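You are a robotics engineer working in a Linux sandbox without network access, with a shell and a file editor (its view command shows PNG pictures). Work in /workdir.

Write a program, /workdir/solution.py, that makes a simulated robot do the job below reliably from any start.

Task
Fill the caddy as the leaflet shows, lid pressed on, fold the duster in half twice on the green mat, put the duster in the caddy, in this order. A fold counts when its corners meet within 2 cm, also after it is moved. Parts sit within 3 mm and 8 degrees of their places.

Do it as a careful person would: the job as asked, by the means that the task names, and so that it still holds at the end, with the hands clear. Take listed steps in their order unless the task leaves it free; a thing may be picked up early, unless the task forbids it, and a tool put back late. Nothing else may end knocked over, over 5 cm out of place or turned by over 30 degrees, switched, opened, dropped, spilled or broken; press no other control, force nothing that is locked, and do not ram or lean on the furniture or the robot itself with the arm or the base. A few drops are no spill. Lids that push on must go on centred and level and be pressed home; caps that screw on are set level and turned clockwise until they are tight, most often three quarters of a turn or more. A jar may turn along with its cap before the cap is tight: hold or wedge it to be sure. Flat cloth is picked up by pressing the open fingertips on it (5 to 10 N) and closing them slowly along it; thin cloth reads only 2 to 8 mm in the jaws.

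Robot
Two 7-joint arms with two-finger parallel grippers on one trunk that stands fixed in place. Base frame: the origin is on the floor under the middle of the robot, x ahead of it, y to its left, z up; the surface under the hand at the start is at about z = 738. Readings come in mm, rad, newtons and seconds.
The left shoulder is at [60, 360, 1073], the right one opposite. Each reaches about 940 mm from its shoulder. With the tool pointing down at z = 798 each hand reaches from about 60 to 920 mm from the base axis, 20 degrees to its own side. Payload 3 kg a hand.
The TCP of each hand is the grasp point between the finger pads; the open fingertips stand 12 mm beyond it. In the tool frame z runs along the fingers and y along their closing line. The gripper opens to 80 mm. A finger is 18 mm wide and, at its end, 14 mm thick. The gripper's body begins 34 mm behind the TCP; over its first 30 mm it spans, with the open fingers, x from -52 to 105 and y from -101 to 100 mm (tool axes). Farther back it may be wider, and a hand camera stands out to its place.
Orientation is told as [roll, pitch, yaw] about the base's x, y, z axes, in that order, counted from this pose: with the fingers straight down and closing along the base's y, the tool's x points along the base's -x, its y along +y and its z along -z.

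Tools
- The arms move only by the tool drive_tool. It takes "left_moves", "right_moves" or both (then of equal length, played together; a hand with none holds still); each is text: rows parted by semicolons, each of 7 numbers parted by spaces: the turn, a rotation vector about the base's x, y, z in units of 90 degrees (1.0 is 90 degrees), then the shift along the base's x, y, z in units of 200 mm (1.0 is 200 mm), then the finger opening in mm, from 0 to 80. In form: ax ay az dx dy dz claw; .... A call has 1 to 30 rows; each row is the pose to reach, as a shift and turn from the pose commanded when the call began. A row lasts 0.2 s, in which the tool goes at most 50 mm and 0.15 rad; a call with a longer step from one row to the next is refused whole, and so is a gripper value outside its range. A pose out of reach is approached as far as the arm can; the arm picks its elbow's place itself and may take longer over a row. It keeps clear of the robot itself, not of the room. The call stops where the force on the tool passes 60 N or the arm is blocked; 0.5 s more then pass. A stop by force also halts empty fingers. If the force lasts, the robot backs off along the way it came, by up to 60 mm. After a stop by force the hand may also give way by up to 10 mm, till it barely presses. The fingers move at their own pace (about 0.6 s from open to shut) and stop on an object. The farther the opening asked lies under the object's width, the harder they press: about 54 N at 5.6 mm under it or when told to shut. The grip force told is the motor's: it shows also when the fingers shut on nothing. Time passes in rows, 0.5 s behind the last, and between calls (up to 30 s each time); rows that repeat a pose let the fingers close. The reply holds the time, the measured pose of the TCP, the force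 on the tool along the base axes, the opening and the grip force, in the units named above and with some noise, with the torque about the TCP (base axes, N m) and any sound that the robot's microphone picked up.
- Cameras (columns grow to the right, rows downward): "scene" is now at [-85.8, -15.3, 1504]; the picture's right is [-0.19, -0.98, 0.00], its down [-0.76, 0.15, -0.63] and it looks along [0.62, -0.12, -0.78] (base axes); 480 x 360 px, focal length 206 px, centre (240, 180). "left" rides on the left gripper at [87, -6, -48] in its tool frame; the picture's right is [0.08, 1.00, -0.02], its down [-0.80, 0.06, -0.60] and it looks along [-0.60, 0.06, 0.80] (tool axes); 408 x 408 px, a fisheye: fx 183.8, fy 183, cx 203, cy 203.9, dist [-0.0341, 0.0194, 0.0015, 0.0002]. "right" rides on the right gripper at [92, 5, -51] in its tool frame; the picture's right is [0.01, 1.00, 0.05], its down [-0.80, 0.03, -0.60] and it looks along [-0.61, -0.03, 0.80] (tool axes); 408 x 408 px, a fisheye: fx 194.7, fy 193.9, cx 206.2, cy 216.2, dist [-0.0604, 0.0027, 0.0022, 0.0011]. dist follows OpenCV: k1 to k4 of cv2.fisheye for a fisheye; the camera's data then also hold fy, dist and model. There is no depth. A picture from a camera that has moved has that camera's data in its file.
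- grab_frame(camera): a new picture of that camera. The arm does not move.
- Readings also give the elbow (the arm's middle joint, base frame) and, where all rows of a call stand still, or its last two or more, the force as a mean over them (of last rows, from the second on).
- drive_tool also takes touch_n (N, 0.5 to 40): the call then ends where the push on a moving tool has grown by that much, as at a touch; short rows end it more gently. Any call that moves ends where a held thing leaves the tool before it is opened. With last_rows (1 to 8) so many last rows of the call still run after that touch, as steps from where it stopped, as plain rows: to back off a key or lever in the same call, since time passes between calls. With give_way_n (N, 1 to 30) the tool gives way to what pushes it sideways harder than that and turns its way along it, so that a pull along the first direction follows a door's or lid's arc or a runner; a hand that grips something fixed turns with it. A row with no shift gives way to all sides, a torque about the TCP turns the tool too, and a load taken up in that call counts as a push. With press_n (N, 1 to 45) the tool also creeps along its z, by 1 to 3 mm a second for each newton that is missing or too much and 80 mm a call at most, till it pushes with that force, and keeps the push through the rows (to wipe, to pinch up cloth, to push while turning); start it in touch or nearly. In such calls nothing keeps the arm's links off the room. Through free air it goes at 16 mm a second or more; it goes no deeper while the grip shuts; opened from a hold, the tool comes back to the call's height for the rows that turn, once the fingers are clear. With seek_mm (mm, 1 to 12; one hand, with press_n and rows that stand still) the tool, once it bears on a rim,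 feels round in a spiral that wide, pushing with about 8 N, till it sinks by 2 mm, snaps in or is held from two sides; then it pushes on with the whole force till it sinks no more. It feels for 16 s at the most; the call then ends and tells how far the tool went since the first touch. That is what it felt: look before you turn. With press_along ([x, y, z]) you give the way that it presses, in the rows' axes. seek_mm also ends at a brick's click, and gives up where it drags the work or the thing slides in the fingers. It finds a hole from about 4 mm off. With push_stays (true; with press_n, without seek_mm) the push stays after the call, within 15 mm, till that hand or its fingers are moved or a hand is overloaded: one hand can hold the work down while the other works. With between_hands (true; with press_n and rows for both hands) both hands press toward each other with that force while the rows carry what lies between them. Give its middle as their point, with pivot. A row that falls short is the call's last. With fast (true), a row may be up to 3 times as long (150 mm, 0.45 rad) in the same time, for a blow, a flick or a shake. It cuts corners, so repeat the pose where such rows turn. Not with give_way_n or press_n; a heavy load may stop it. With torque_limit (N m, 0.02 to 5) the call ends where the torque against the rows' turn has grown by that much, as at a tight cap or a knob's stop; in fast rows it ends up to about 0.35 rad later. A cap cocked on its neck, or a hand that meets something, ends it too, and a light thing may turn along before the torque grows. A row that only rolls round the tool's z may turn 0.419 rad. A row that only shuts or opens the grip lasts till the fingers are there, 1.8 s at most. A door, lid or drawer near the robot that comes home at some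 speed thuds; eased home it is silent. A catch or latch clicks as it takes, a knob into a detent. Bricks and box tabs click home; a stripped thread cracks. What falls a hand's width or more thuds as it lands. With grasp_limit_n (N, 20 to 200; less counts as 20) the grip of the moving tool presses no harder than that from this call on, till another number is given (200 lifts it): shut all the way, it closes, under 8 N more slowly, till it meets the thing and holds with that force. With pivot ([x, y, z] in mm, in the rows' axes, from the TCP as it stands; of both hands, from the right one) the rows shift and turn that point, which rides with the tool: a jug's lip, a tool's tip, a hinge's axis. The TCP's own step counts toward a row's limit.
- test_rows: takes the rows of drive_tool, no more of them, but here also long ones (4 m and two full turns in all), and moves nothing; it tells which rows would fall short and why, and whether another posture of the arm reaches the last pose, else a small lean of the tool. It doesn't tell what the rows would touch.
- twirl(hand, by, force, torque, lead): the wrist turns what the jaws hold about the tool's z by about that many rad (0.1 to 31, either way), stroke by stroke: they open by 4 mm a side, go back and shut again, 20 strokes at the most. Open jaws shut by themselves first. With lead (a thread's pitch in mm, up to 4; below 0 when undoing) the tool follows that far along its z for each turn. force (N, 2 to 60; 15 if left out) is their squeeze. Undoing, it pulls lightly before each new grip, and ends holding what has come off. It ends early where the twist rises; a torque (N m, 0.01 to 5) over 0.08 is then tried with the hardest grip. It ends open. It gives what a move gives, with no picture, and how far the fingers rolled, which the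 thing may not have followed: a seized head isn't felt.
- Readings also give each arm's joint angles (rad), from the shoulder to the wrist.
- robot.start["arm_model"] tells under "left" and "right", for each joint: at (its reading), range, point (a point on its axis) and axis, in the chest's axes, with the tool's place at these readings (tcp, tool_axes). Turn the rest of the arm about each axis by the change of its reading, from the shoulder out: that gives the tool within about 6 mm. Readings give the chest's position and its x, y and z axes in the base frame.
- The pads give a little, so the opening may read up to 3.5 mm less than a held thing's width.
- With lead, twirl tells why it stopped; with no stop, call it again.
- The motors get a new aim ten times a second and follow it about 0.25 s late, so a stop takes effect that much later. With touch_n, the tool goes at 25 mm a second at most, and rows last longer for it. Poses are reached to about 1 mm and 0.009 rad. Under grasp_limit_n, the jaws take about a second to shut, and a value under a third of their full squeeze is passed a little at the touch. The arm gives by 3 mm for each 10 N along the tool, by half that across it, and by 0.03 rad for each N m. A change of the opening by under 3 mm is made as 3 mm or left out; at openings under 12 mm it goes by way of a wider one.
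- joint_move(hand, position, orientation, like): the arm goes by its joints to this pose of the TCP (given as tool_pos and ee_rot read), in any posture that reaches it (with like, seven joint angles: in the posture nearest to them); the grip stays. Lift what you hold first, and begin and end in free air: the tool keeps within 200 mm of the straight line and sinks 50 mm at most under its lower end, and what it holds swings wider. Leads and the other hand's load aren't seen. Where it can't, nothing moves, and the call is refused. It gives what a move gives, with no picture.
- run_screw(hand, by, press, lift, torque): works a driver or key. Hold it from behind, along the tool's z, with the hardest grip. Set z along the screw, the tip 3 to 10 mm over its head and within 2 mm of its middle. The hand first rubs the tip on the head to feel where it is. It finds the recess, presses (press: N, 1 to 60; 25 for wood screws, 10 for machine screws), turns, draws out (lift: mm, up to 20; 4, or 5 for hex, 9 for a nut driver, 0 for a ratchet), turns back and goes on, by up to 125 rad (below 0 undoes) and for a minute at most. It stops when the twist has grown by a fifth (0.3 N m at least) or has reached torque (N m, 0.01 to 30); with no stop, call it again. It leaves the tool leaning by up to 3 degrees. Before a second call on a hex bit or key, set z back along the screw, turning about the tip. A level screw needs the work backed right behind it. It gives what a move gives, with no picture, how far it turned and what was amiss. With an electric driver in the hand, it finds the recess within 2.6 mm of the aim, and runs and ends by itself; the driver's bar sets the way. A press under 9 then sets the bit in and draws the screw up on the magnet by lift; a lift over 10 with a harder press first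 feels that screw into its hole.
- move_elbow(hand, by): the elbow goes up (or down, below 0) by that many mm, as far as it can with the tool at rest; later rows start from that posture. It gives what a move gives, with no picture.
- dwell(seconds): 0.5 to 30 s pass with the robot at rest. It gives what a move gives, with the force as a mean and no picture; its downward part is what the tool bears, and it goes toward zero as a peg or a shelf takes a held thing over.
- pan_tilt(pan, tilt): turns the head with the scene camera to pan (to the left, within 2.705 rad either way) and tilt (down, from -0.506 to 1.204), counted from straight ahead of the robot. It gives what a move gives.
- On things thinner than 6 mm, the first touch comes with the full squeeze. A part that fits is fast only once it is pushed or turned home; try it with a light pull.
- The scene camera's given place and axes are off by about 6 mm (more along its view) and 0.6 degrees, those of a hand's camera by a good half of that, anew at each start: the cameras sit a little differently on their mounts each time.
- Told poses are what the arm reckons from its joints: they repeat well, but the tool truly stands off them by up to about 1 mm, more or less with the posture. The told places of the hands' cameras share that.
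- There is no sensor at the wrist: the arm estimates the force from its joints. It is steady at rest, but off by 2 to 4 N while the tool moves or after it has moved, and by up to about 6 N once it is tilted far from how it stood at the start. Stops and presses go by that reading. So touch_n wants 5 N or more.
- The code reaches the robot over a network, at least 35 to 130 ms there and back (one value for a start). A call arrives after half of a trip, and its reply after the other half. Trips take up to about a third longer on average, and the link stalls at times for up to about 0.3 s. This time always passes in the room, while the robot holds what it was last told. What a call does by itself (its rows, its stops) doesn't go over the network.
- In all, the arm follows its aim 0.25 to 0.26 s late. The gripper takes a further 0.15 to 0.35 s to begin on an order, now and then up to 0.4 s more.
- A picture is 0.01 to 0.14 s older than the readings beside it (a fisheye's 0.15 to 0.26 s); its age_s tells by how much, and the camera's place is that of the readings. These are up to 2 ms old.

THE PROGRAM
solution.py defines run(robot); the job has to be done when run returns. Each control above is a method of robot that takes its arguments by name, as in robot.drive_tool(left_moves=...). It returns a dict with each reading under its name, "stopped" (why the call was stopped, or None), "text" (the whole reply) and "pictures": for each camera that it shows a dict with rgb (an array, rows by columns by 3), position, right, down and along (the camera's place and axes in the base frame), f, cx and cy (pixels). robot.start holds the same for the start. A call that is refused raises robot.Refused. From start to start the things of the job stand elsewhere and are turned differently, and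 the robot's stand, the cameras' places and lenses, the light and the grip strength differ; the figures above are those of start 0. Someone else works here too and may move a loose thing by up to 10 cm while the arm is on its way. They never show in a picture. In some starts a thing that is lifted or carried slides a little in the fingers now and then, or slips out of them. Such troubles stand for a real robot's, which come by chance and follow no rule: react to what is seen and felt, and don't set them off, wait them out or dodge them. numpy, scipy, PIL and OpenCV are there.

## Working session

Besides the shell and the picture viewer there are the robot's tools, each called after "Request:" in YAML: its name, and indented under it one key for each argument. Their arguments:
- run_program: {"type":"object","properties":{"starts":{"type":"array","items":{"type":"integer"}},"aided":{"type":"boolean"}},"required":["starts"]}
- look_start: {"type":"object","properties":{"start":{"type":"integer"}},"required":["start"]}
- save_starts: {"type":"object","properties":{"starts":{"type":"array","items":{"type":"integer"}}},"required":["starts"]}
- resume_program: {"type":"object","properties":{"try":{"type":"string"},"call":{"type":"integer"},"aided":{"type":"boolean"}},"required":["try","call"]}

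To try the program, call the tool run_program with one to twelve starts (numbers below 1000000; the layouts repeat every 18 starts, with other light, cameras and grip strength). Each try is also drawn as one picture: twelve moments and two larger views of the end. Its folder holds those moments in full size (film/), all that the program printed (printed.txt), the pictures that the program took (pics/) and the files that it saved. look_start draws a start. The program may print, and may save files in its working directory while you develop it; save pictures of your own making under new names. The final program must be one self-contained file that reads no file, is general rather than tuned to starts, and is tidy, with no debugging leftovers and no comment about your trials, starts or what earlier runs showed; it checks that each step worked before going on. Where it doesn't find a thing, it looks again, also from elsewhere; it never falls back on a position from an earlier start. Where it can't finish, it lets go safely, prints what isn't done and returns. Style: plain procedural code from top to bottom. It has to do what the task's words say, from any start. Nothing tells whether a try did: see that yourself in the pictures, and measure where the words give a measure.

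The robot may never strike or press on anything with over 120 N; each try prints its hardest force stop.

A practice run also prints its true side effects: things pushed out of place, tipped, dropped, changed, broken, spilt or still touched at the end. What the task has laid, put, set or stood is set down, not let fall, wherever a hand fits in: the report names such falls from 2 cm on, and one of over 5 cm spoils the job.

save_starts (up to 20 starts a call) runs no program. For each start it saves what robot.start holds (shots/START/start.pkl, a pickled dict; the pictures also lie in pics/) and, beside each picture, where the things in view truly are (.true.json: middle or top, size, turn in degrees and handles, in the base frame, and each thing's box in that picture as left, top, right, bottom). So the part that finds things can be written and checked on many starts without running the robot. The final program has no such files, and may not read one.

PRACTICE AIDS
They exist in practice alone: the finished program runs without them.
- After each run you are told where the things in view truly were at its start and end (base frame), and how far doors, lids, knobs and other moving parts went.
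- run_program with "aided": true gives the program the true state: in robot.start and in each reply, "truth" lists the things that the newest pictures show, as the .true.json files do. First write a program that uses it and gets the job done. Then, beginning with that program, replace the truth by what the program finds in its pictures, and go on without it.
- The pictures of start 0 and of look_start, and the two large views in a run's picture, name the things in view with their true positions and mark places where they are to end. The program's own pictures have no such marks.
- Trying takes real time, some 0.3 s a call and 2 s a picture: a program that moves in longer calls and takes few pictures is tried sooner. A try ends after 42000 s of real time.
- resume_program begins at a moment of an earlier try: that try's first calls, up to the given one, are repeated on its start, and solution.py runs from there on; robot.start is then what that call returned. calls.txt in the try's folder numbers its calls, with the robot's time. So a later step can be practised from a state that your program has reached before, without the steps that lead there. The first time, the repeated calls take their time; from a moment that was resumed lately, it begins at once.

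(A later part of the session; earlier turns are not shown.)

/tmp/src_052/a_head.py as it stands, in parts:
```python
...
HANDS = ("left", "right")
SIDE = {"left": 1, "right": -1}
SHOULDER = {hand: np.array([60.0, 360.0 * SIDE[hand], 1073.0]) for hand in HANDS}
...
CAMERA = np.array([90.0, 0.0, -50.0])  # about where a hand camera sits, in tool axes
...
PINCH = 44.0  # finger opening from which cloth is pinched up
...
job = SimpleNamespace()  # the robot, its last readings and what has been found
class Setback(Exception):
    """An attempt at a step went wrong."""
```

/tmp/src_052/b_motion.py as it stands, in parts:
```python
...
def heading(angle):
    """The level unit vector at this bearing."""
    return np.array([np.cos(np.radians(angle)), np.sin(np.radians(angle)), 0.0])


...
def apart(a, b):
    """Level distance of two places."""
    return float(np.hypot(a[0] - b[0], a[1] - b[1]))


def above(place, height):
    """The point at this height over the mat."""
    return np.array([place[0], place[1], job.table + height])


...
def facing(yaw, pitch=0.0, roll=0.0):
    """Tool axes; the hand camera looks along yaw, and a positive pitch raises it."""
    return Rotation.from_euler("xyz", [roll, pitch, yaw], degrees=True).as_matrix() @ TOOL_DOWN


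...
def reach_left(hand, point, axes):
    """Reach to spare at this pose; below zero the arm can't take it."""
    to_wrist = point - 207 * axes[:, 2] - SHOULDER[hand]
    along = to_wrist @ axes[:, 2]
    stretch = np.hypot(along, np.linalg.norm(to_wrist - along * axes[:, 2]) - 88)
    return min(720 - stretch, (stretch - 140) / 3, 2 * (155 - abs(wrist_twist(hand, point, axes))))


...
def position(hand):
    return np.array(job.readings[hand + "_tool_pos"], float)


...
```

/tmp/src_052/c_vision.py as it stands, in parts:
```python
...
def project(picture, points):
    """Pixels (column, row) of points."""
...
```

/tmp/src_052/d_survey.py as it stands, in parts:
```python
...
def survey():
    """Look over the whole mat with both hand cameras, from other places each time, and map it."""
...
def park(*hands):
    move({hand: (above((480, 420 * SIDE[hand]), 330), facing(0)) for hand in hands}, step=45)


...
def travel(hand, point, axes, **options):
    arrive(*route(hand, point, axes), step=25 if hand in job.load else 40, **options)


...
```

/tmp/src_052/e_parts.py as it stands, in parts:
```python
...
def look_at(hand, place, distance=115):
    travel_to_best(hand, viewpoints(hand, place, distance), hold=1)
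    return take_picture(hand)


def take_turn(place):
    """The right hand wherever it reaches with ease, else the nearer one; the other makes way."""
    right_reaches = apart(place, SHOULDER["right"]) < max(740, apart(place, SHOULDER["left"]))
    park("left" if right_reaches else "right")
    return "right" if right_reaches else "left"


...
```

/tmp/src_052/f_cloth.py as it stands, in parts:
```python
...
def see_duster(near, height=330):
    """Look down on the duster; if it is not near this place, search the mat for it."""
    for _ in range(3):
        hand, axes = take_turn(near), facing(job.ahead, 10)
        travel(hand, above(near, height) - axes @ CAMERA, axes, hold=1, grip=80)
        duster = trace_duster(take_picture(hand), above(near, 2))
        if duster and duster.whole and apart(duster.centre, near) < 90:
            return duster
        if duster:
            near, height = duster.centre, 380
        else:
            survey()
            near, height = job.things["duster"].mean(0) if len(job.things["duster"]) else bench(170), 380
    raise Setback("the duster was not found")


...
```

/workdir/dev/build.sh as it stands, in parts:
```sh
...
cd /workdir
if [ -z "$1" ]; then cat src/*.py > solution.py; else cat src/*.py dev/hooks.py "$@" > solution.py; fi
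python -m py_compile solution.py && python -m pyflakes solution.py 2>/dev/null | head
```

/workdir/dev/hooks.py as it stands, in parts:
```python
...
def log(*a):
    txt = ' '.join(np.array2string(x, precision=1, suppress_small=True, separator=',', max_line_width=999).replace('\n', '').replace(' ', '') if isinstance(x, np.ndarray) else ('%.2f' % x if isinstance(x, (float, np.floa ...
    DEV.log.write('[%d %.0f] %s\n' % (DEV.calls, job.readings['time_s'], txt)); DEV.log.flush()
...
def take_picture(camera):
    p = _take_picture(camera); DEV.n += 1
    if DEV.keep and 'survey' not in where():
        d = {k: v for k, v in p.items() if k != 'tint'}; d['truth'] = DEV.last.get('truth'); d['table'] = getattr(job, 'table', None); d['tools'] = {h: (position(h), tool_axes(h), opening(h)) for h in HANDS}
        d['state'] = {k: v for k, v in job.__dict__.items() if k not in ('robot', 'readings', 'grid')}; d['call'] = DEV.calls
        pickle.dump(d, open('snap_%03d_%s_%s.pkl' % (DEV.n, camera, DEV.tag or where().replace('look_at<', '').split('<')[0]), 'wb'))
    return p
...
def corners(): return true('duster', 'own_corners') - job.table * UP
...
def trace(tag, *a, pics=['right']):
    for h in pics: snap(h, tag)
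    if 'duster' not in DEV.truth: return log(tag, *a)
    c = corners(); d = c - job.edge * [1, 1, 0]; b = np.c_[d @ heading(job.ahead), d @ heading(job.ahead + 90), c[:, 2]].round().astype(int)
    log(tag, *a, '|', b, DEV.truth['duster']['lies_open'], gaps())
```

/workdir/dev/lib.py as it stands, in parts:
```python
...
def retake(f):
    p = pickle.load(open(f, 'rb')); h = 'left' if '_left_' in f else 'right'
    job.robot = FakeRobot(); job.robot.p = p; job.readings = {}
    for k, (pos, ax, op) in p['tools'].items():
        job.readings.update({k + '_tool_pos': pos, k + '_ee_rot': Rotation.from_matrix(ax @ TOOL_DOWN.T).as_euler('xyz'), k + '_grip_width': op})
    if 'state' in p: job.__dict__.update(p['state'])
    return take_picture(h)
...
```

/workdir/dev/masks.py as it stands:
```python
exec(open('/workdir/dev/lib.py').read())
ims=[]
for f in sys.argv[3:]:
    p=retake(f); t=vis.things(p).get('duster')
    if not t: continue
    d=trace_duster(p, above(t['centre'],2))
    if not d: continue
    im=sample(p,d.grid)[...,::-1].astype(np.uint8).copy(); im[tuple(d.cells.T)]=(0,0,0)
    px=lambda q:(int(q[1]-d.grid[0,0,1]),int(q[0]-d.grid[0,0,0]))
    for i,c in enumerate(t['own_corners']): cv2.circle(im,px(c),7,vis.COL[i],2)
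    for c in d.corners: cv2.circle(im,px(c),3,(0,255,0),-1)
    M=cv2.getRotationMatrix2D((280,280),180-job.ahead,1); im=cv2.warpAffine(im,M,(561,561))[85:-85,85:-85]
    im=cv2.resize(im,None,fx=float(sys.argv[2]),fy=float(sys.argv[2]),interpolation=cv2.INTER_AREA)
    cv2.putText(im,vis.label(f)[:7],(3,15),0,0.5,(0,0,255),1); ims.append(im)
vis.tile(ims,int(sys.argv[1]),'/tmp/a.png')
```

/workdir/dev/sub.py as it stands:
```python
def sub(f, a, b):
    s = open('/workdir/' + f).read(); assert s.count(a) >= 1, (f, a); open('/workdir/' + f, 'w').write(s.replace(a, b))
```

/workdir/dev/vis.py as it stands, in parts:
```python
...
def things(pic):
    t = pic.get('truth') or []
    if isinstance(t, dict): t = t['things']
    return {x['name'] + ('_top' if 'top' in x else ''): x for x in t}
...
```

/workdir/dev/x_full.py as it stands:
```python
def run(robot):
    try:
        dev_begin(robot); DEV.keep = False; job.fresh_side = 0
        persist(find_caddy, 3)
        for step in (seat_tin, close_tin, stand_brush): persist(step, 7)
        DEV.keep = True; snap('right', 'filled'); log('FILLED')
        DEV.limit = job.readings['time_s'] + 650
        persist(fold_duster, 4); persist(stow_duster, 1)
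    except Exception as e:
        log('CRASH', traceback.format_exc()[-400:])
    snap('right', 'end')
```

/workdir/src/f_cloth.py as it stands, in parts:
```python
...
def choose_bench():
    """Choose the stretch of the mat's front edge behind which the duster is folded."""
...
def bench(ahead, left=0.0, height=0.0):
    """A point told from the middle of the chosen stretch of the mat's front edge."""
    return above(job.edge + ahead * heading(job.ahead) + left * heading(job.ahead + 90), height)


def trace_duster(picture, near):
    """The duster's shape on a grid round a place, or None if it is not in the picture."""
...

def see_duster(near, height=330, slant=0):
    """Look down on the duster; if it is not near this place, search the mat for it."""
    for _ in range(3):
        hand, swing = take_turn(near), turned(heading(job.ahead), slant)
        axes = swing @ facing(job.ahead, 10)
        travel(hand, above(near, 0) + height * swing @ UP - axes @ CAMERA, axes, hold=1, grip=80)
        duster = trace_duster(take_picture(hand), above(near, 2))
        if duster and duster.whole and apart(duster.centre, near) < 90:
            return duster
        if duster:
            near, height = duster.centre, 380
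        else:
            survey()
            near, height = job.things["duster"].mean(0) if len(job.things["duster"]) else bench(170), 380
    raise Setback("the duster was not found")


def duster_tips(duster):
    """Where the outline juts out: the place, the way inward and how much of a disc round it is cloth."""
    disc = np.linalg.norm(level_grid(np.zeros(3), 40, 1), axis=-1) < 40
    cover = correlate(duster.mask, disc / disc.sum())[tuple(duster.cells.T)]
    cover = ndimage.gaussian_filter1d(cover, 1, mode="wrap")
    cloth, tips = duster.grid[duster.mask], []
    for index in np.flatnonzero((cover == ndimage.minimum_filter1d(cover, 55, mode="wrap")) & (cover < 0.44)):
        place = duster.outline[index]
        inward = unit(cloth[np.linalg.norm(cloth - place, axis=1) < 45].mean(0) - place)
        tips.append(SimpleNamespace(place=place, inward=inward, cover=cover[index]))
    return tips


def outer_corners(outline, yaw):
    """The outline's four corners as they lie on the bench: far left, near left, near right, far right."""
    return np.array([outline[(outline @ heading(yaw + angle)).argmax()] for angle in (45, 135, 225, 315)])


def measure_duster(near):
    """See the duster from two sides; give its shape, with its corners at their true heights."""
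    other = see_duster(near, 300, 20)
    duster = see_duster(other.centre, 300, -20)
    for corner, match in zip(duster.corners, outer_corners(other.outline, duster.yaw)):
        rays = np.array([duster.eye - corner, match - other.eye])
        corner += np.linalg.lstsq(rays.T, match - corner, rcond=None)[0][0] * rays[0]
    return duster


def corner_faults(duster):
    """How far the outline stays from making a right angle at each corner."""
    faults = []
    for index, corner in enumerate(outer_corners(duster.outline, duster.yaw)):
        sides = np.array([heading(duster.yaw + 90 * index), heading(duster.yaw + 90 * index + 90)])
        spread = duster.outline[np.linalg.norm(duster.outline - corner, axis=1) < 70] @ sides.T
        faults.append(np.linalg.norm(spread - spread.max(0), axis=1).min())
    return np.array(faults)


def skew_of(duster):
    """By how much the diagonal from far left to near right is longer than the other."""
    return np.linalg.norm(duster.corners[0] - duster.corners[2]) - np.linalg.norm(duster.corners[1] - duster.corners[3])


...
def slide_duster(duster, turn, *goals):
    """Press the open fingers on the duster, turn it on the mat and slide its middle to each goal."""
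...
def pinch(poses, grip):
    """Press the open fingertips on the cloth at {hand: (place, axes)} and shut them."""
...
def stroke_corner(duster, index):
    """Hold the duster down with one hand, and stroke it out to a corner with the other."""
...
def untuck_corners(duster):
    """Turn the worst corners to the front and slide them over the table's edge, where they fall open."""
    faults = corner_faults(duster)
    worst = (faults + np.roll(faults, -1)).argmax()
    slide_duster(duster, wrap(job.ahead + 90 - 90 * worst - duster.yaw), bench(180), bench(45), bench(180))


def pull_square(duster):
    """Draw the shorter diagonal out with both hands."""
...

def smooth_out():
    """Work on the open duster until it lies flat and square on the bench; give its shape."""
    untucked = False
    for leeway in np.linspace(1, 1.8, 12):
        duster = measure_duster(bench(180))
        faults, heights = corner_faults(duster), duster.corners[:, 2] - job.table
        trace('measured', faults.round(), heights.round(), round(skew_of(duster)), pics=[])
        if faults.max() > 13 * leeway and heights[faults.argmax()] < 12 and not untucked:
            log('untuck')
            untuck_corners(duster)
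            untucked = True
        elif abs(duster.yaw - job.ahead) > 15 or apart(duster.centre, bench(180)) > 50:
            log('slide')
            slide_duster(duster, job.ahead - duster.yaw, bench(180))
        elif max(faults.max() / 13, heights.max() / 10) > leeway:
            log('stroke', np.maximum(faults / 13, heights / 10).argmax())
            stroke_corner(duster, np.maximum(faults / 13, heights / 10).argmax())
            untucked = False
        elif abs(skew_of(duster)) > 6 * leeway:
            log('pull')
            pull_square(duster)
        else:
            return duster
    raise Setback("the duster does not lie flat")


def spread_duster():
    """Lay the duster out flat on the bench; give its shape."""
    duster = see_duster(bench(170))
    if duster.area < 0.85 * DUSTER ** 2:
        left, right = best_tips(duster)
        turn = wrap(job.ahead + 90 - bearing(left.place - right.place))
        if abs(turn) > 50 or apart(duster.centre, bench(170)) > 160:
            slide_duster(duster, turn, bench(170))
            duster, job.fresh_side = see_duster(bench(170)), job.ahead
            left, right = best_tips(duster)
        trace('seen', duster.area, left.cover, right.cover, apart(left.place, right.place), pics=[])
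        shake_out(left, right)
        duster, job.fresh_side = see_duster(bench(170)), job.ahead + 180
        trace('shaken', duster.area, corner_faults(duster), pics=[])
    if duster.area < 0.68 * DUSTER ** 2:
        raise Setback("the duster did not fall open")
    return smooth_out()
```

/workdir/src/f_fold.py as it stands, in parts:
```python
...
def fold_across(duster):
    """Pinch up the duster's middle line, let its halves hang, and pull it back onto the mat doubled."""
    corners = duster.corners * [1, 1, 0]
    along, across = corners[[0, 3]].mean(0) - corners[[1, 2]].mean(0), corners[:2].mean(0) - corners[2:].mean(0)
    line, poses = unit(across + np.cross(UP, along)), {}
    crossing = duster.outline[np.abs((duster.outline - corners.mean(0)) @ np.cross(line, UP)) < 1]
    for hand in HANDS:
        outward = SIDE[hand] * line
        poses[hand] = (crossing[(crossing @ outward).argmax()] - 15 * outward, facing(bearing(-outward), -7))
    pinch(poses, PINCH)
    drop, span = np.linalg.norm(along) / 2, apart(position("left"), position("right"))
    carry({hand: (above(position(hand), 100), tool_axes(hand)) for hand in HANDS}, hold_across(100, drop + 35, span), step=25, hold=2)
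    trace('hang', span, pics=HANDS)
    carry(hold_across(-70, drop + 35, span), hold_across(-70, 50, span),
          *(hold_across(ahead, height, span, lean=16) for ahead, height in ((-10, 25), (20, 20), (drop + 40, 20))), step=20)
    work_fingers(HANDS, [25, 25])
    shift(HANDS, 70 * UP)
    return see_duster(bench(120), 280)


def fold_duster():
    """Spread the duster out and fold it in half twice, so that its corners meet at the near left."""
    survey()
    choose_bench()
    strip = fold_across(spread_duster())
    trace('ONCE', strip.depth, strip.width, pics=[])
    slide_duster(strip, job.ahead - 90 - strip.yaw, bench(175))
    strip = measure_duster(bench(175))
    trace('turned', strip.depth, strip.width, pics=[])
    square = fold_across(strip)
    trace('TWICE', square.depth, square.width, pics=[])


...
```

Request:
resume_program:
  try: "050_start4"
  call: 281
  aided: true

```text
start 4: the program ran to its end; ended at 675 s after 110 calls; force stops 0; side effects: none; picture: runs/056_start4/film.png
truly, at the start (base frame, mm): wax tin middle [678.0, -187.0, 757.0], turned 179.0 degrees; wax brush middle [609.0, 47.0, 746.0], turned 157.0 degrees; tin lid middle [693.0, -3.0, 742.0], turned -31.0 degrees; duster middle [422.0, -33.0, 752.0], its own corners [[473.0, 18.0, 737.0], [527.0, -35.0, 750.0], [360.0, -32.0, 737.0], [348.0, 37.0, 737.0]], 25% lying open; green mat top [592.0, -269.0, 736.0], turned -104.0 degrees; caddy top [427.0, -528.0, 742.0], turned -84.0 degrees; caddy middle [389.0, -532.0, 752.0], turned -84.0 degrees; ladder rung middle [320.0, -753.0, 836.0], turned -104.0 degrees; ladder rung middle [375.0, -767.0, 836.0], turned -104.0 degrees; ladder rung middle [265.0, -740.0, 836.0], turned -104.0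 degrees; waxing caddy leaflet middle [817.0, -337.0, 863.0], turned -104.0 degrees
truly, at the end (base frame, mm): wax tin middle [273.0, -498.0, 770.0], turned -159.0 degrees; wax brush middle [283.0, -601.0, 803.0], turned -124.0 degrees; tin lid middle [273.0, -498.0, 789.0], turned 170.0 degrees; duster middle [517.0, 43.0, 739.0], its own corners [[442.0, 219.0, 737.0], [704.0, 131.0, 750.0], [605.0, -127.0, 738.0], [331.0, -43.0, 739.0]], 88% lying open; green mat top [592.0, -269.0, 736.0], turned -104.0 degrees; caddy top [427.0, -529.0, 742.0], turned -84.0 degrees
```

```bash
cd /workdir; cut -c1-200 runs/056_start4/log.txt | head -50
```

```text
[20 481] measured [10.,2.,10.,8.] [36.,24.,14.,11.] -23 | [[56,157,1],[326,135,15],[322,-149,1],[39,-118,2]] 0.88 [271,284,284,275,405,383]
[20 481] stroke 0
[32 507] measured [6.,4.,7.,11.] [20.,-2.,12.,9.] 23 | [[78,159,1],[354,146,13],[322,-132,1],[40,-117,3]] 0.88 [277,282,280,279,380,410]
[32 507] stroke 0
[44 534] measured [4.,3.,7.,10.] [20.,-3.,14.,12.] 27 | [[82,160,1],[354,150,14],[324,-129,1],[43,-118,3]] 0.87 [273,281,281,281,377,411]
[44 534] stroke 0
[56 560] measured [4.,3.,7.,11.] [22.,23.,14.,11.] 34 | [[86,161,1],[357,147,14],[323,-133,1],[44,-116,3]] 0.86 [272,280,283,280,378,409]
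[56 560] stroke 1
[68 587] measured [5.,3.,8.,8.] [24.,-0.,14.,11.] -46 | [[55,191,2],[336,153,17],[326,-129,1],[40,-90,3]] 0.88 [284,288,282,282,419,383]
[68 587] stroke 0
[81 615] measured [5.,4.,8.,11.] [17.,1.,14.,13.] 26 | [[86,190,1],[364,166,13],[323,-108,2],[41,-86,3]] 0.87 [279,282,277,279,381,409]
[81 615] stroke 0
[94 644] measured [4.,4.,8.,9.] [20.,-2.,14.,10.] 22 | [[88,191,1],[366,170,15],[330,-104,2],[45,-87,3]] 0.88 [279,286,277,282,382,412]
[94 644] stroke 0
[106 671] SETBACK fold_duster a hand did not get to its place
[110 675] CRASH ^^^^^^^^^^^^^^^^^^^^^^^^^^^
  File "solution.py", line 533, in travel
    arrive(*route(hand, point, axes), step=25 if hand in job.load else 40, **options)
    ~~~~~~^^^^^^^^^^^^^^^^^^^^^^^^^^^^^^^^^^^^^^^^^^^^^^^^^^^^^^^^^^^^^^^^^^^^^^^^^^^
  File "solution.py", line 179, in arrive
    raise Setback(stopped or "a hand did not get to its place")
<run_path>.Setback: a hand did not get to its place
```

```bash
cd /workdir && ls runs/056_start4 | grep snap | head -8; python dev/masks.py 4 0.8 runs/056_start4/snap_00[89]* runs/056_start4/snap_01[01]*; cat > /tmp/t.py <<'E'
exec(open('/workdir/dev/lib.py').read())
for f in sorted(glob.glob('/workdir/runs/056_start4/snap*see_duster.pkl'))[:7]:
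    p=retake(f); d=trace_duster(p, bench(170,0,2)); c=np.array(vis.things(p)['duster']['own_corners'])[[1,0,3,2]]
    o=p['place']; q=o+(c-o)*((job.table+2-o[2])/(c[:,2]-o[2]))[:,None]
    B=np.array([heading(job.ahead),heading(job.ahead+90)])
    print(f[-28:-21], ((o-job.edge)@B.T).round(), ((d.corners-q)@B.T).round().tolist(), d.whole, np.linalg.norm(project(p,c)-204,axis=1).round())
print(job.camera_error, job.table)
E
python /tmp/t.py
```

```text
snap_007_right_see_duster.pkl
snap_008_right_see_duster.pkl
snap_009_right_see_duster.pkl
snap_010_right_see_duster.pkl
snap_011_right_see_duster.pkl
snap_012_right_see_duster.pkl
snap_013_right_see_duster.pkl
snap_014_right_see_duster.pkl
nap_007 [167.  -7.] [[1.0, 5.0], [-1.0, 2.0], [-4.0, -2.0], [3.0, -3.0]] True [ 70. 153. 160.  86.]
nap_008 [ 178. -108.] [[-2.0, 16.0], [16.0, 12.0], [-7.0, 3.0], [2.0, -1.0]] True [ 64. 151. 184. 101.]
nap_009 [182. 106.] [[3.0, -1.0], [-3.0, -1.0], [-5.0, -7.0], [3.0, -8.0]] True [ 76. 178. 164.  83.]
nap_010 [ 177. -110.] [[2.0, 3.0], [-1.0, -3.0], [-6.0, 3.0], [2.0, -0.0]] True [ 68. 142. 183.  91.]
nap_011 [194. 116.] [[1.0, -3.0], [-2.0, 0.0], [-6.0, -6.0], [-1.0, -9.0]] True [ 79. 171. 169.  81.]
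nap_012 [ 178. -109.] [[1.0, 4.0], [-2.0, -3.0], [-7.0, 4.0], [3.0, 0.0]] True [ 70. 139. 181.  90.]
nap_013 [196. 118.] [[2.0, -4.0], [-3.0, 0.0], [-7.0, -6.0], [-0.0, -10.0]] True [ 80. 171. 170.  81.]
{'left': array([0., 0., 0., 0., 0., 0.]), 'right': array([-0.26, -1.69,  1.15, -0.  , -0.  ,  0.  ])} 736.1
```

View /tmp/a.png

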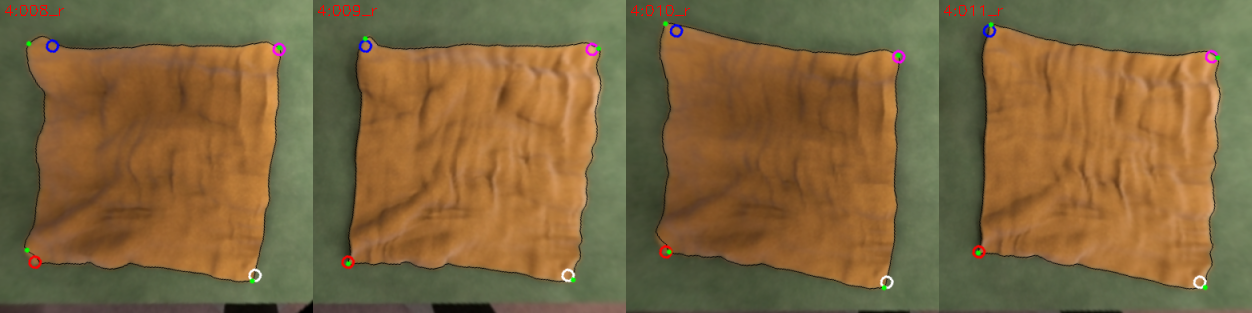

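```bash
cd /workdir && python - <<'E'
exec(open('dev/sub.py').read())
f='src/f_cloth.py'
s=open(f).read()
a=s.index('def see_duster'); b=s.index('def duster_tips')
s=s[:a]+'''def look_down(place, height):
    """The duster's shape as seen from this height straight over a place, or None."""
    hand, axes = take_turn(place), facing(job.ahead, 10)
    travel(hand, above(place, height) - axes @ CAMERA, axes, hold=1, grip=80)
    return trace_duster(take_picture(hand), above(place, 3))


def see_duster(near, height=330):
    """Look down on the duster; if it is not near this place, search the mat for it."""
    for _ in range(3):
        duster = look_down(near, height)
        if duster and duster.whole and apart(duster.centre, near) < 90:
            return duster
        if duster:
            near, height = duster.centre, 380
        else:
            survey()
            near, height = job.things["duster"].mean(0) if len(job.things["duster"]) else bench(170), 380
    raise Setback("the duster was not found")


'''+s[b:]
a=s.index('def outer_corners'); b=s.index('def corner_faults')
s=s[:a]+'''def outer_corners(outline, yaw):
    """The outline's four corners as they lie on the bench: far left, near left, near right, far right."""
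    reaches = [outline @ heading(yaw + angle) for angle in (45, 135, 225, 315)]
    return np.array([outline[reach > reach.max() - 2].mean(0) for reach in reaches])


def measure_corners(duster):
    """Put the duster's corners where they are seen from straight above, at the heights that follow from both views."""
    for index, aslant in enumerate(duster.corners):
        view = look_down(aslant, 220)
        if view is None:
            raise Setback("the duster is no longer where it was")
        corner = outer_corners(view.outline, duster.yaw)[index]
        corner[2] += (duster.eye[2] - corner[2]) * (1 - apart(corner, duster.eye) / apart(aslant, duster.eye))
        duster.corners[index] = corner
    return duster


'''+s[b:]
a=s.index('def smooth_out'); b=s.index('def spread_duster')
s=s[:a]+'''def smooth_out():
    """Work on the open duster until it lies flat and square on the bench; give its shape."""
    untucked = False
    for leeway in np.linspace(1, 1.8, 12):
        duster = see_duster(bench(180))
        faults = corner_faults(duster)
        trace('faults', faults.round(), pics=[])
        if faults.max() > 14 * leeway and not untucked:
            log('untuck')
            untuck_corners(duster)
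            untucked = True
        elif abs(duster.yaw - job.ahead) > 15 or apart(duster.centre, bench(180)) > 50:
            log('slide')
            slide_duster(duster, job.ahead - duster.yaw, bench(180))
        else:
            heights = measure_corners(duster).corners[:, 2] - job.table
            log('measured', in_bench(duster.corners), round(skew_of(duster)))
            flaws = np.maximum(faults / 14, heights / 24)
            if flaws.max() > leeway:
                log('stroke', flaws.argmax())
                stroke_corner(duster, flaws.argmax())
            elif abs(skew_of(duster)) > 7 * leeway:
                log('pull')
                pull_square(duster)
            else:
                return duster
    raise Setback("the duster does not lie flat")


'''+s[b:]
open(f,'w').write(s)
sub('src/f_fold.py','measure_duster(bench(175))','measure_corners(see_duster(bench(175)))')
sub('src/f_fold.py',"    trace('hang', span, pics=HANDS)\n","    trace('hang', span, pics=HANDS)\n")
sub('src/f_fold.py',"    pinch(poses, PINCH)\n","    pinch(poses, PINCH)\n    log('at', in_bench(np.array([position(h) for h in HANDS])))\n")
sub('src/d_survey.py','above((480, 420 * SIDE[hand]), 330)','above((470, 50 + 470 * SIDE[hand]), 330)')
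sub('src/e_parts.py','max(740, apart(place, SHOULDER["left"]))','max(reach, apart(place, SHOULDER["left"]))')
sub('src/e_parts.py','def take_turn(place):','def take_turn(place, reach=740):')
sub(f,'take_turn(place), facing(job.ahead, 10)','take_turn(place), facing(job.ahead, 10)')
open('dev/hooks.py','a').write('''def in_bench(c): d = c - job.edge; return np.c_[d @ heading(job.ahead), d @ heading(job.ahead + 90), d[:, 2]].round().astype(int)
''')
E
cat > /tmp/t.py <<'E'
exec(open('/workdir/dev/lib.py').read())
for f in sorted(glob.glob('/workdir/runs/039_*/snap*end.pkl')+glob.glob('/workdir/runs/037_*/snap*end.pkl')):
    p=retake(f); choose_bench()
    cs=[bench(a,l) for a,l in ((325,145),(35,145),(35,-145),(325,-145))]
    print(f.split('/')[3], round(job.ahead), job.edge[:2].round(), [round(apart(c,SHOULDER['right'])) for c in cs], [round(apart(c,SHOULDER['left'])) for c in cs], [round(reach_left('right', above(c,220)-facing(job.ahead,10)@CAMERA, facing(job.ahead,10))) for c in cs])
E
python /tmp/t.py
```

```text
039_start0 -1 [359.   8.] [806, 613, 399, 659] [662, 396, 598, 800] [-92, 116, 91, 37]
039_start10 3 [342.  36.] [818, 625, 411, 670] [622, 357, 569, 763] [-105, 111, 96, 26]
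039_start11 -12 [331. 123.] [832, 702, 432, 621] [640, 351, 474, 715] [-98, 63, 90, 90]
039_start13 -10 [430. 121.] [912, 753, 504, 720] [733, 443, 542, 797] [-186, -1, 119, -14]
039_start15 32 [362.  -6.] [819, 556, 479, 769] [504, 339, 623, 726] [-123, 144, 123, -80]
039_start17 5 [398.  38.] [865, 653, 464, 733] [664, 399, 604, 804] [-155, 75, 115, -39]
039_start2 15 [365.   3.] [826, 594, 441, 723] [598, 367, 616, 776] [-121, 125, 109, -32]
039_start4 -14 [307.  50.] [762, 628, 359, 562] [646, 362, 521, 747] [-31, 86, 67, 145]
039_start5 34 [361.  11.] [832, 568, 493, 783] [490, 324, 609, 711] [-136, 135, 128, -93]
039_start7 1 [276.  71.] [791, 628, 381, 614] [558, 288, 502, 693] [-69, 101, 80, 87]
039_start8 0 [324.  64.] [819, 642, 409, 653] [607, 334, 533, 735] [-100, 103, 92, 47]
039_start9 3 [438. 110.] [940, 737, 533, 790] [699, 417, 576, 804] [-227, -6, 136, -93]
```

```bash
cd /workdir && python - <<'E'
exec(open('dev/sub.py').read())
f='src/f_cloth.py'
sub('src/e_parts.py','max(reach, apart(place, SHOULDER["left"]))','max(740, apart(place, SHOULDER["left"]))')
sub('src/e_parts.py','def take_turn(place, reach=740):','def take_turn(place):')
s=open(f).read()
a=s.index('def look_down'); b=s.index('def see_duster')
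s=s[:a]+s[b:]
open(f,'w').write(s)
sub(f,'''        duster = look_down(near, height)
''','''        hand, axes = take_turn(near), facing(job.ahead, 10)
        travel(hand, above(near, height) - axes @ CAMERA, axes, hold=1, grip=80)
        duster = trace_duster(take_picture(hand), above(near, 3))
''')
sub(f,'view = look_down(aslant, 220)','view = trace_duster(look_at("right", aslant, 230), aslant)')
sub(f,'''        corner[2] += (duster.eye[2] - corner[2]) * (1 - apart(corner, duster.eye) / apart(aslant, duster.eye))
        duster.corners[index] = corner
''','''        rays = np.array([view.eye - corner, aslant - duster.eye])
        duster.corners[index] = corner + np.linalg.lstsq(rays.T, aslant - corner, rcond=None)[0][0] * rays[0]
''')
E
dev/build.sh dev/x_full.py
```

```text
(no output)
```

Request:
run_program:
  starts: [0,1,3,5,6,9,11,12,13,14,15,16]
  aided: true

```text
start 0: the program ran to its end; ended at 345 s after 287 calls; force stops 0; side effects: none; picture: runs/057_start0/film.png
truly, at the start (base frame, mm): wax tin middle [774.0, 75.0, 757.0], turned 113.0 degrees; wax brush middle [653.0, 185.0, 747.0], turned 169.0 degrees; tin lid middle [744.0, 258.0, 743.0], turned 63.0 degrees; duster middle [500.0, 203.0, 754.0], its own corners [[593.0, 241.0, 739.0], [589.0, 159.0, 752.0], [394.0, 193.0, 738.0], [473.0, 301.0, 738.0]], 27% lying open; green mat top [699.0, -129.0, 738.0], turned -92.0 degrees; caddy top [583.0, -429.0, 743.0], turned -85.0 degrees; caddy middle [548.0, -432.0, 752.0], turned -85.0 degrees; waxing caddy leaflet middle [848.0, -241.0, 865.0], turned -85.0 degrees
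truly, at the end (base frame, mm): wax tin middle [438.0, -398.0, 769.0], turned 119.0 degrees; wax brush middle [447.0, -495.0, 800.0], turned 7.0 degrees; tin lid middle [744.0, 258.0, 743.0], turned 63.0 degrees; duster middle [500.0, 203.0, 754.0], its own corners [[593.0, 241.0, 739.0], [589.0, 159.0, 752.0], [394.0, 193.0, 738.0], [473.0, 301.0, 738.0]], 27% lying open; green mat top [699.0, -129.0, 738.0], turned -92.0 degrees; caddy top [583.0, -429.0, 743.0], turned -85.0 degrees; caddy middle [548.0, -432.0, 752.0], turned -85.0 degrees; ladder rung middle [529.0, -657.0, 848.0], turned -92.0 degrees; ladder rung middle [466.0, -655.0, 848.0], turned -92.0 degrees; ladder rung middle [591.0, -660.0, 848.0], turned -92.0 degrees; rung stand middle [529.0, -657.0, 753.0], turned -2.0 degrees; waxing caddy leaflet middle [848.0, -241.0, 865.0], turned -85.0 degrees

start 1: the program ran to its end; ended at 607 s after 385 calls; force stops 0; side effects: duster is still touched; picture: runs/057_start1/film.png
truly, at the start (base frame, mm): wax tin middle [677.0, 107.0, 757.0], turned 119.0 degrees; wax brush middle [596.0, 255.0, 746.0], turned 179.0 degrees; tin lid middle [503.0, 366.0, 743.0], turned -170.0 degrees; duster middle [439.0, 126.0, 755.0], its own corners [[479.0, 187.0, 738.0], [534.0, 129.0, 741.0], [382.0, 115.0, 738.0], [344.0, 155.0, 738.0]], 24% lying open; green mat top [699.0, -45.0, 737.0], turned -82.0 degrees; caddy top [637.0, -374.0, 743.0], turned -86.0 degrees; caddy middle [603.0, -376.0, 752.0], turned -86.0 degrees
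truly, at the end (base frame, mm): wax tin middle [494.0, -341.0, 768.0], turned 122.0 degrees; wax brush middle [502.0, -438.0, 799.0], turned 45.0 degrees; tin lid middle [503.0, 366.0, 743.0], turned -170.0 degrees; duster middle [636.0, -362.0, 781.0], its own corners [[710.0, -330.0, 744.0], [722.0, -334.0, 837.0], [666.0, -275.0, 758.0], [703.0, -374.0, 744.0]], 21% lying open; green mat top [699.0, -45.0, 737.0], turned -82.0 degrees; caddy top [637.0, -374.0, 743.0], turned -86.0 degrees; caddy middle [602.0, -376.0, 752.0], turned -86.0 degrees; ladder rung middle [686.0, -587.0, 840.0], turned -82.0 degrees; ladder rung middle [629.0, -596.0, 840.0], turned -82.0 degrees; ladder rung middle [571.0, -604.0, 840.0], turned -82.0 degrees; rung stand middle [629.0, -596.0, 752.0], turned 8.0 degrees; waxing caddy leaflet middle [896.0, 37.0, 864.0], turned -72.0 degrees

start 3: the program ran to its end; ended at 285 s after 226 calls; force stops 0; side effects: none; picture: runs/057_start3/film.png
truly, at the start (base frame, mm): wax tin middle [849.0, 59.0, 763.0], turned 62.0 degrees; wax brush middle [763.0, 132.0, 752.0], turned 160.0 degrees; tin lid middle [697.0, -116.0, 748.0], turned 44.0 degrees; duster middle [610.0, 118.0, 758.0], its own corners [[712.0, 151.0, 743.0], [697.0, 80.0, 765.0], [496.0, 85.0, 743.0], [575.0, 209.0, 743.0]], 26% lying open; green mat top [758.0, -185.0, 742.0], turned -101.0 degrees; caddy top [640.0, -460.0, 748.0], turned -103.0 degrees; caddy middle [603.0, -451.0, 758.0], turned -103.0 degrees; waxing caddy leaflet middle [939.0, -279.0, 884.0], turned -98.0 degrees; ladder rung middle [561.0, -687.0, 847.0], turned -72.0 degrees; ladder rung middle [448.0, -668.0, 839.0], turned -101.0 degrees; ladder rung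 middle [504.0, -706.0, 847.0], turned -72.0 degrees
truly, at the end (base frame, mm): wax tin middle [501.0, -378.0, 776.0], turned 69.0 degrees; wax brush middle [476.0, -483.0, 810.0], turned 34.0 degrees; tin lid middle [697.0, -116.0, 748.0], turned 44.0 degrees; duster middle [611.0, 118.0, 755.0], its own corners [[723.0, 140.0, 743.0], [699.0, 84.0, 765.0], [496.0, 85.0, 743.0], [574.0, 209.0, 743.0]], 26% lying open; green mat top [758.0, -185.0, 742.0], turned -101.0 degrees; caddy top [640.0, -460.0, 748.0], turned -103.0 degrees; caddy middle [603.0, -451.0, 758.0], turned -103.0 degrees; ladder rung middle [448.0, -668.0, 839.0], turned -101.0 degrees; ladder rung middle [561.0, -687.0, 847.0], turned -72.0 degrees; ladder rung middle [504.0, -706.0, 847.0], turned -72.0 degrees; rung stand middle [504.0, -706.0, 757.0], turned 18.0 degrees

start 5: the program ran to its end; ended at 675 s after 407 calls; force stops 0; side effects: none; picture: runs/057_start5/film.png
truly, at the start (base frame, mm): wax tin middle [673.0, 106.0, 755.0], turned 174.0 degrees; wax brush middle [559.0, 245.0, 743.0], turned -154.0 degrees; tin lid middle [783.0, 326.0, 740.0], turned 39.0 degrees; duster middle [474.0, 113.0, 750.0], its own corners [[538.0, 211.0, 735.0], [567.0, 152.0, 756.0], [413.0, 39.0, 735.0], [387.0, 166.0, 735.0]], 26% lying open; green mat top [782.0, 21.0, 734.0], turned -56.0 degrees; caddy top [898.0, -287.0, 740.0], turned -54.0 degrees
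truly, at the end (base frame, mm): wax tin middle [753.0, -337.0, 767.0], turned -167.0 degrees; wax brush middle [814.0, -422.0, 800.0], turned 52.0 degrees; tin lid middle [783.0, 326.0, 740.0], turned 39.0 degrees; duster middle [897.0, -293.0, 747.0], its own corners [[810.0, -291.0, 751.0], [803.0, -271.0, 741.0], [793.0, -278.0, 745.0], [793.0, -278.0, 747.0]], 24% lying open; green mat top [782.0, 21.0, 734.0], turned -56.0 degrees; caddy top [901.0, -287.0, 740.0], turned -54.0 degrees; caddy middle [871.0, -309.0, 749.0], turned -54.0 degrees; ladder rung middle [1007.0, -474.0, 833.0], turned -56.0 degrees; ladder rung middle [960.0, -505.0, 833.0], turned -56.0 degrees; ladder rung middle [914.0, -537.0, 833.0], turned -56.0 degrees; rung stand middle [960.0, -505.0, 748.0], turned 34.0 degrees; waxing caddy leaflet middle [1030.0, 45.0, 861.0], turned -58.0 degrees

start 6: the program ran to its end; ended at 541 s after 321 calls; force stops 1, the hardest at 60 N; side effects: none; picture: runs/057_start6/film.png
truly, at the start (base frame, mm): wax tin middle [706.0, 62.0, 757.0], turned -147.0 degrees; wax brush middle [740.0, 178.0, 746.0], turned 3.0 degrees; tin lid middle [887.0, 116.0, 742.0], turned -8.0 degrees; duster middle [587.0, 98.0, 753.0], its own corners [[691.0, 126.0, 737.0], [692.0, 27.0, 737.0], [520.0, 129.0, 760.0], [506.0, 218.0, 739.0]], 31% lying open; green mat top [771.0, -138.0, 736.0], turned -96.0 degrees; caddy top [646.0, -425.0, 743.0], turned -79.0 degrees; caddy middle [611.0, -432.0, 752.0], turned -79.0 degrees; waxing caddy leaflet middle [921.0, -266.0, 868.0], turned -94.0 degrees
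truly, at the end (base frame, mm): wax tin middle [495.0, -417.0, 769.0], turned -124.0 degrees; wax brush middle [511.0, -515.0, 801.0], turned -12.0 degrees; tin lid middle [887.0, 116.0, 742.0], turned -8.0 degrees; duster middle [645.0, -5.0, 742.0], its own corners [[729.0, -98.0, 746.0], [742.0, 170.0, 740.0], [736.0, -107.0, 747.0], [474.0, -95.0, 754.0]], 46% lying open; green mat top [771.0, -138.0, 736.0], turned -96.0 degrees; caddy top [644.0, -437.0, 743.0], turned -80.0 degrees; waxing caddy leaflet middle [921.0, -266.0, 868.0], turned -94.0 degrees

start 9: the program ran to its end; ended at 307 s after 226 calls; force stops 0; side effects: none; picture: runs/057_start9/film.png
truly, at the start (base frame, mm): wax tin middle [799.0, 218.0, 771.0], turned 64.0 degrees; wax brush middle [712.0, 328.0, 761.0], turned 12.0 degrees; tin lid middle [919.0, 406.0, 757.0], turned 69.0 degrees; duster middle [577.0, 325.0, 770.0], its own corners [[663.0, 383.0, 753.0], [667.0, 296.0, 763.0], [507.0, 305.0, 753.0], [541.0, 417.0, 753.0]], 24% lying open; green mat top [793.0, 21.0, 752.0], turned -86.0 degrees; caddy top [739.0, -258.0, 758.0], turned -78.0 degrees; caddy middle [706.0, -266.0, 766.0], turned -78.0 degrees
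truly, at the end (base frame, mm): wax tin middle [597.0, -246.0, 782.0], turned 77.0 degrees; wax brush middle [618.0, -338.0, 812.0], turned 7.0 degrees; tin lid middle [919.0, 406.0, 757.0], turned 69.0 degrees; duster middle [577.0, 325.0, 770.0], its own corners [[663.0, 383.0, 753.0], [667.0, 296.0, 763.0], [507.0, 305.0, 753.0], [541.0, 417.0, 753.0]], 24% lying open; green mat top [793.0, 21.0, 752.0], turned -86.0 degrees; caddy top [739.0, -258.0, 758.0], turned -78.0 degrees; waxing caddy leaflet middle [997.0, -61.0, 875.0], turned -100.0 degrees; caddy middle [706.0, -266.0, 766.0], turned -78.0 degrees

start 11: the program ran to its end; ended at 427 s after 272 calls; force stops 0; side effects: none; picture: runs/057_start11/film.png
truly, at the start (base frame, mm): wax tin middle [807.0, 125.0, 764.0], turned 43.0 degrees; wax brush middle [637.0, 148.0, 753.0], turned -3.0 degrees; tin lid middle [572.0, -24.0, 750.0], turned 38.0 degrees; duster middle [484.0, 120.0, 760.0], its own corners [[601.0, 131.0, 745.0], [566.0, 69.0, 758.0], [379.0, 120.0, 745.0], [454.0, 218.0, 745.0]], 26% lying open; green mat top [633.0, -169.0, 744.0], turned -102.0 degrees; caddy top [486.0, -431.0, 750.0], turned -108.0 degrees; caddy middle [453.0, -420.0, 759.0], turned -108.0 degrees; waxing caddy leaflet middle [795.0, -324.0, 878.0], turned -101.0 degrees; ladder rung middle [438.0, -675.0, 857.0], turned -102.0 degrees; ladder rung middle [375.0, -662.0, 857.0], turned -102.0 degrees
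truly, at the end (base frame, mm): wax tin middle [368.0, -347.0, 775.0], turned 26.0 degrees; wax brush middle [338.0, -439.0, 806.0], turned 86.0 degrees; tin lid middle [602.0, -26.0, 750.0], turned 43.0 degrees; duster middle [490.0, 60.0, 752.0], its own corners [[615.0, 138.0, 756.0], [405.0, 201.0, 758.0], [609.0, 15.0, 745.0], [516.0, -37.0, 745.0]], 47% lying open; green mat top [633.0, -169.0, 744.0], turned -102.0 degrees; caddy top [486.0, -431.0, 750.0], turned -108.0 degrees; waxing caddy leaflet middle [795.0, -324.0, 878.0], turned -101.0 degrees

start 12: the program ran to its end; ended at 337 s after 253 calls; force stops 0; side effects: none; picture: runs/057_start12/film.png
truly, at the start (base frame, mm): wax tin middle [888.0, 204.0, 760.0], turned 60.0 degrees; wax brush middle [621.0, 274.0, 750.0], turned 11.0 degrees; tin lid middle [775.0, 309.0, 746.0], turned 46.0 degrees; duster middle [476.0, 214.0, 761.0], its own corners [[521.0, 299.0, 745.0], [576.0, 223.0, 747.0], [407.0, 204.0, 741.0], [427.0, 289.0, 741.0]], 23% lying open; green mat top [694.0, -35.0, 741.0], turned -88.0 degrees; caddy top [596.0, -336.0, 746.0], turned -93.0 degrees; caddy middle [560.0, -334.0, 755.0], turned -93.0 degrees; waxing caddy leaflet middle [856.0, -145.0, 869.0], turned -95.0 degrees
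truly, at the end (base frame, mm): wax tin middle [461.0, -290.0, 772.0], turned 55.0 degrees; wax brush middle [450.0, -386.0, 803.0], turned 20.0 degrees; tin lid middle [775.0, 309.0, 746.0], turned 46.0 degrees; duster middle [476.0, 214.0, 761.0], its own corners [[521.0, 299.0, 745.0], [576.0, 223.0, 747.0], [407.0, 204.0, 741.0], [427.0, 289.0, 741.0]], 23% lying open; green mat top [694.0, -35.0, 741.0], turned -88.0 degrees; caddy top [596.0, -349.0, 746.0], turned -96.0 degrees; caddy middle [561.0, -345.0, 755.0], turned -96.0 degrees; ladder rung middle [500.0, -577.0, 850.0], turned -88.0 degrees; ladder rung middle [562.0, -575.0, 850.0], turned -88.0 degrees; ladder rung middle [624.0, -572.0, 850.0], turned -88.0 degrees; rung stand middle [562.0, -575.0, 756.0], turned 2.0 degrees; waxing caddy leaflet middle [856.0, -145.0, 869.0], turned -95.0 degrees

start 13: the program ran to its end; ended at 254 s after 213 calls; force stops 0; side effects: none; picture: runs/057_start13/film.png
truly, at the start (base frame, mm): wax tin middle [543.0, -93.0, 765.0], turned -13.0 degrees; wax brush middle [731.0, 134.0, 754.0], turned 161.0 degrees; tin lid middle [926.0, 189.0, 751.0], turned -145.0 degrees; duster middle [568.0, 167.0, 764.0], its own corners [[636.0, 223.0, 746.0], [651.0, 135.0, 749.0], [543.0, 186.0, 793.0], [555.0, 267.0, 746.0]], 21% lying open; green mat top [733.0, -182.0, 745.0], turned -100.0 degrees; caddy top [588.0, -450.0, 751.0], turned -93.0 degrees; caddy middle [553.0, -448.0, 760.0], turned -93.0 degrees
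truly, at the end (base frame, mm): wax tin middle [452.0, -399.0, 776.0], turned -16.0 degrees; wax brush middle [448.0, -496.0, 807.0], turned 26.0 degrees; tin lid middle [926.0, 189.0, 751.0], turned -145.0 degrees; duster middle [568.0, 167.0, 764.0], its own corners [[636.0, 223.0, 746.0], [651.0, 135.0, 749.0], [543.0, 186.0, 793.0], [555.0, 267.0, 746.0]], 21% lying open; green mat top [733.0, -182.0, 745.0], turned -100.0 degrees; caddy top [590.0, -450.0, 751.0], turned -93.0 degrees; caddy middle [555.0, -448.0, 760.0], turned -93.0 degrees; ladder rung middle [490.0, -682.0, 852.0], turned -100.0 degrees; ladder rung middle [430.0, -672.0, 852.0], turned -100.0 degrees; ladder rung middle [550.0, -693.0, 852.0], turned -100.0 degrees; rung stand middle [490.0, -682.0, 760.0], turned -10.0 degrees

start 14: the program ran to its end; ended at 297 s after 236 calls; force stops 0; side effects: none; picture: runs/057_start14/film.png
truly, at the start (base frame, mm): wax tin middle [853.0, 136.0, 765.0], turned -134.0 degrees; wax brush middle [661.0, 111.0, 755.0], turned -1.0 degrees; tin lid middle [748.0, 190.0, 751.0], turned 10.0 degrees; duster middle [523.0, 129.0, 766.0], its own corners [[612.0, 175.0, 747.0], [607.0, 85.0, 757.0], [452.0, 141.0, 747.0], [495.0, 217.0, 747.0]], 21% lying open; green mat top [669.0, -206.0, 746.0], turned -100.0 degrees; caddy top [514.0, -472.0, 752.0], turned -96.0 degrees; caddy middle [480.0, -468.0, 760.0], turned -96.0 degrees; waxing caddy leaflet middle [809.0, -162.0, 881.0], turned -92.0 degrees
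truly, at the end (base frame, mm): wax tin middle [380.0, -418.0, 776.0], turned -156.0 degrees; wax brush middle [373.0, -513.0, 807.0], turned -4.0 degrees; tin lid middle [748.0, 190.0, 751.0], turned 10.0 degrees; duster middle [523.0, 129.0, 766.0], its own corners [[612.0, 175.0, 747.0], [607.0, 85.0, 757.0], [452.0, 141.0, 747.0], [495.0, 217.0, 747.0]], 21% lying open; green mat top [669.0, -206.0, 746.0], turned -100.0 degrees; caddy top [514.0, -472.0, 752.0], turned -95.0 degrees; caddy middle [480.0, -469.0, 760.0], turned -95.0 degrees; ladder rung middle [428.0, -707.0, 855.0], turned -100.0 degrees; ladder rung middle [488.0, -717.0, 855.0], turned -100.0 degrees; ladder rung middle [367.0, -696.0, 855.0], turned -100.0 degrees; rung stand middle [428.0, -707.0, 761.0], turned -10.0 degrees; waxing caddy leaflet middle [809.0, -162.0, 881.0], turned -92.0 degrees

start 15: the program ran to its end; ended at 482 s after 301 calls; force stops 1, the hardest at 65 N; side effects: none; picture: runs/057_start15/film.png
truly, at the start (base frame, mm): wax tin middle [682.0, 60.0, 761.0], turned 41.0 degrees; wax brush middle [565.0, 227.0, 750.0], turned -157.0 degrees; tin lid middle [772.0, 384.0, 746.0], turned -57.0 degrees; duster middle [459.0, 109.0, 756.0], its own corners [[508.0, 204.0, 742.0], [549.0, 133.0, 751.0], [396.0, 77.0, 742.0], [348.0, 111.0, 742.0]], 25% lying open; green mat top [781.0, -5.0, 741.0], turned -58.0 degrees; caddy top [856.0, -287.0, 747.0], turned -41.0 degrees; caddy middle [832.0, -314.0, 756.0], turned -41.0 degrees
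truly, at the end (base frame, mm): wax tin middle [729.0, -367.0, 773.0], turned 91.0 degrees; wax brush middle [806.0, -433.0, 805.0], turned 54.0 degrees; tin lid middle [772.0, 384.0, 746.0], turned -57.0 degrees; duster middle [516.0, 52.0, 751.0], its own corners [[579.0, -73.0, 742.0], [656.0, 77.0, 756.0], [435.0, 137.0, 745.0], [491.0, 183.0, 742.0]], 37% lying open; green mat top [781.0, -5.0, 741.0], turned -58.0 degrees; caddy top [858.0, -287.0, 747.0], turned -41.0 degrees; waxing caddy leaflet middle [938.0, 57.0, 865.0], turned -58.0 degrees

start 16: the program ran to its end; ended at 313 s after 239 calls; force stops 0; side effects: none; picture: runs/057_start16/film.png
truly, at the start (base frame, mm): wax tin middle [648.0, -63.0, 757.0], turned 142.0 degrees; wax brush middle [678.0, 169.0, 746.0], turned 164.0 degrees; tin lid middle [698.0, 20.0, 742.0], turned 146.0 degrees; duster middle [543.0, 117.0, 754.0], its own corners [[642.0, 167.0, 738.0], [638.0, 95.0, 751.0], [471.0, 103.0, 737.0], [520.0, 213.0, 737.0]], 24% lying open; green mat top [698.0, -147.0, 736.0], turned -97.0 degrees; caddy top [574.0, -455.0, 742.0], turned -106.0 degrees; caddy middle [538.0, -444.0, 752.0], turned -106.0 degrees; waxing caddy leaflet middle [910.0, -160.0, 861.0], turned -97.0 degrees
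truly, at the end (base frame, mm): wax tin middle [554.0, -257.0, 764.0], turned 166.0 degrees; wax brush middle [678.0, 169.0, 746.0], turned 164.0 degrees; tin lid middle [698.0, 20.0, 742.0], turned 146.0 degrees; duster middle [543.0, 117.0, 754.0], its own corners [[642.0, 167.0, 738.0], [638.0, 95.0, 751.0], [471.0, 103.0, 737.0], [520.0, 213.0, 737.0]], 24% lying open; green mat top [698.0, -147.0, 736.0], turned -97.0 degrees; caddy top [574.0, -455.0, 742.0], turned -106.0 degrees
```

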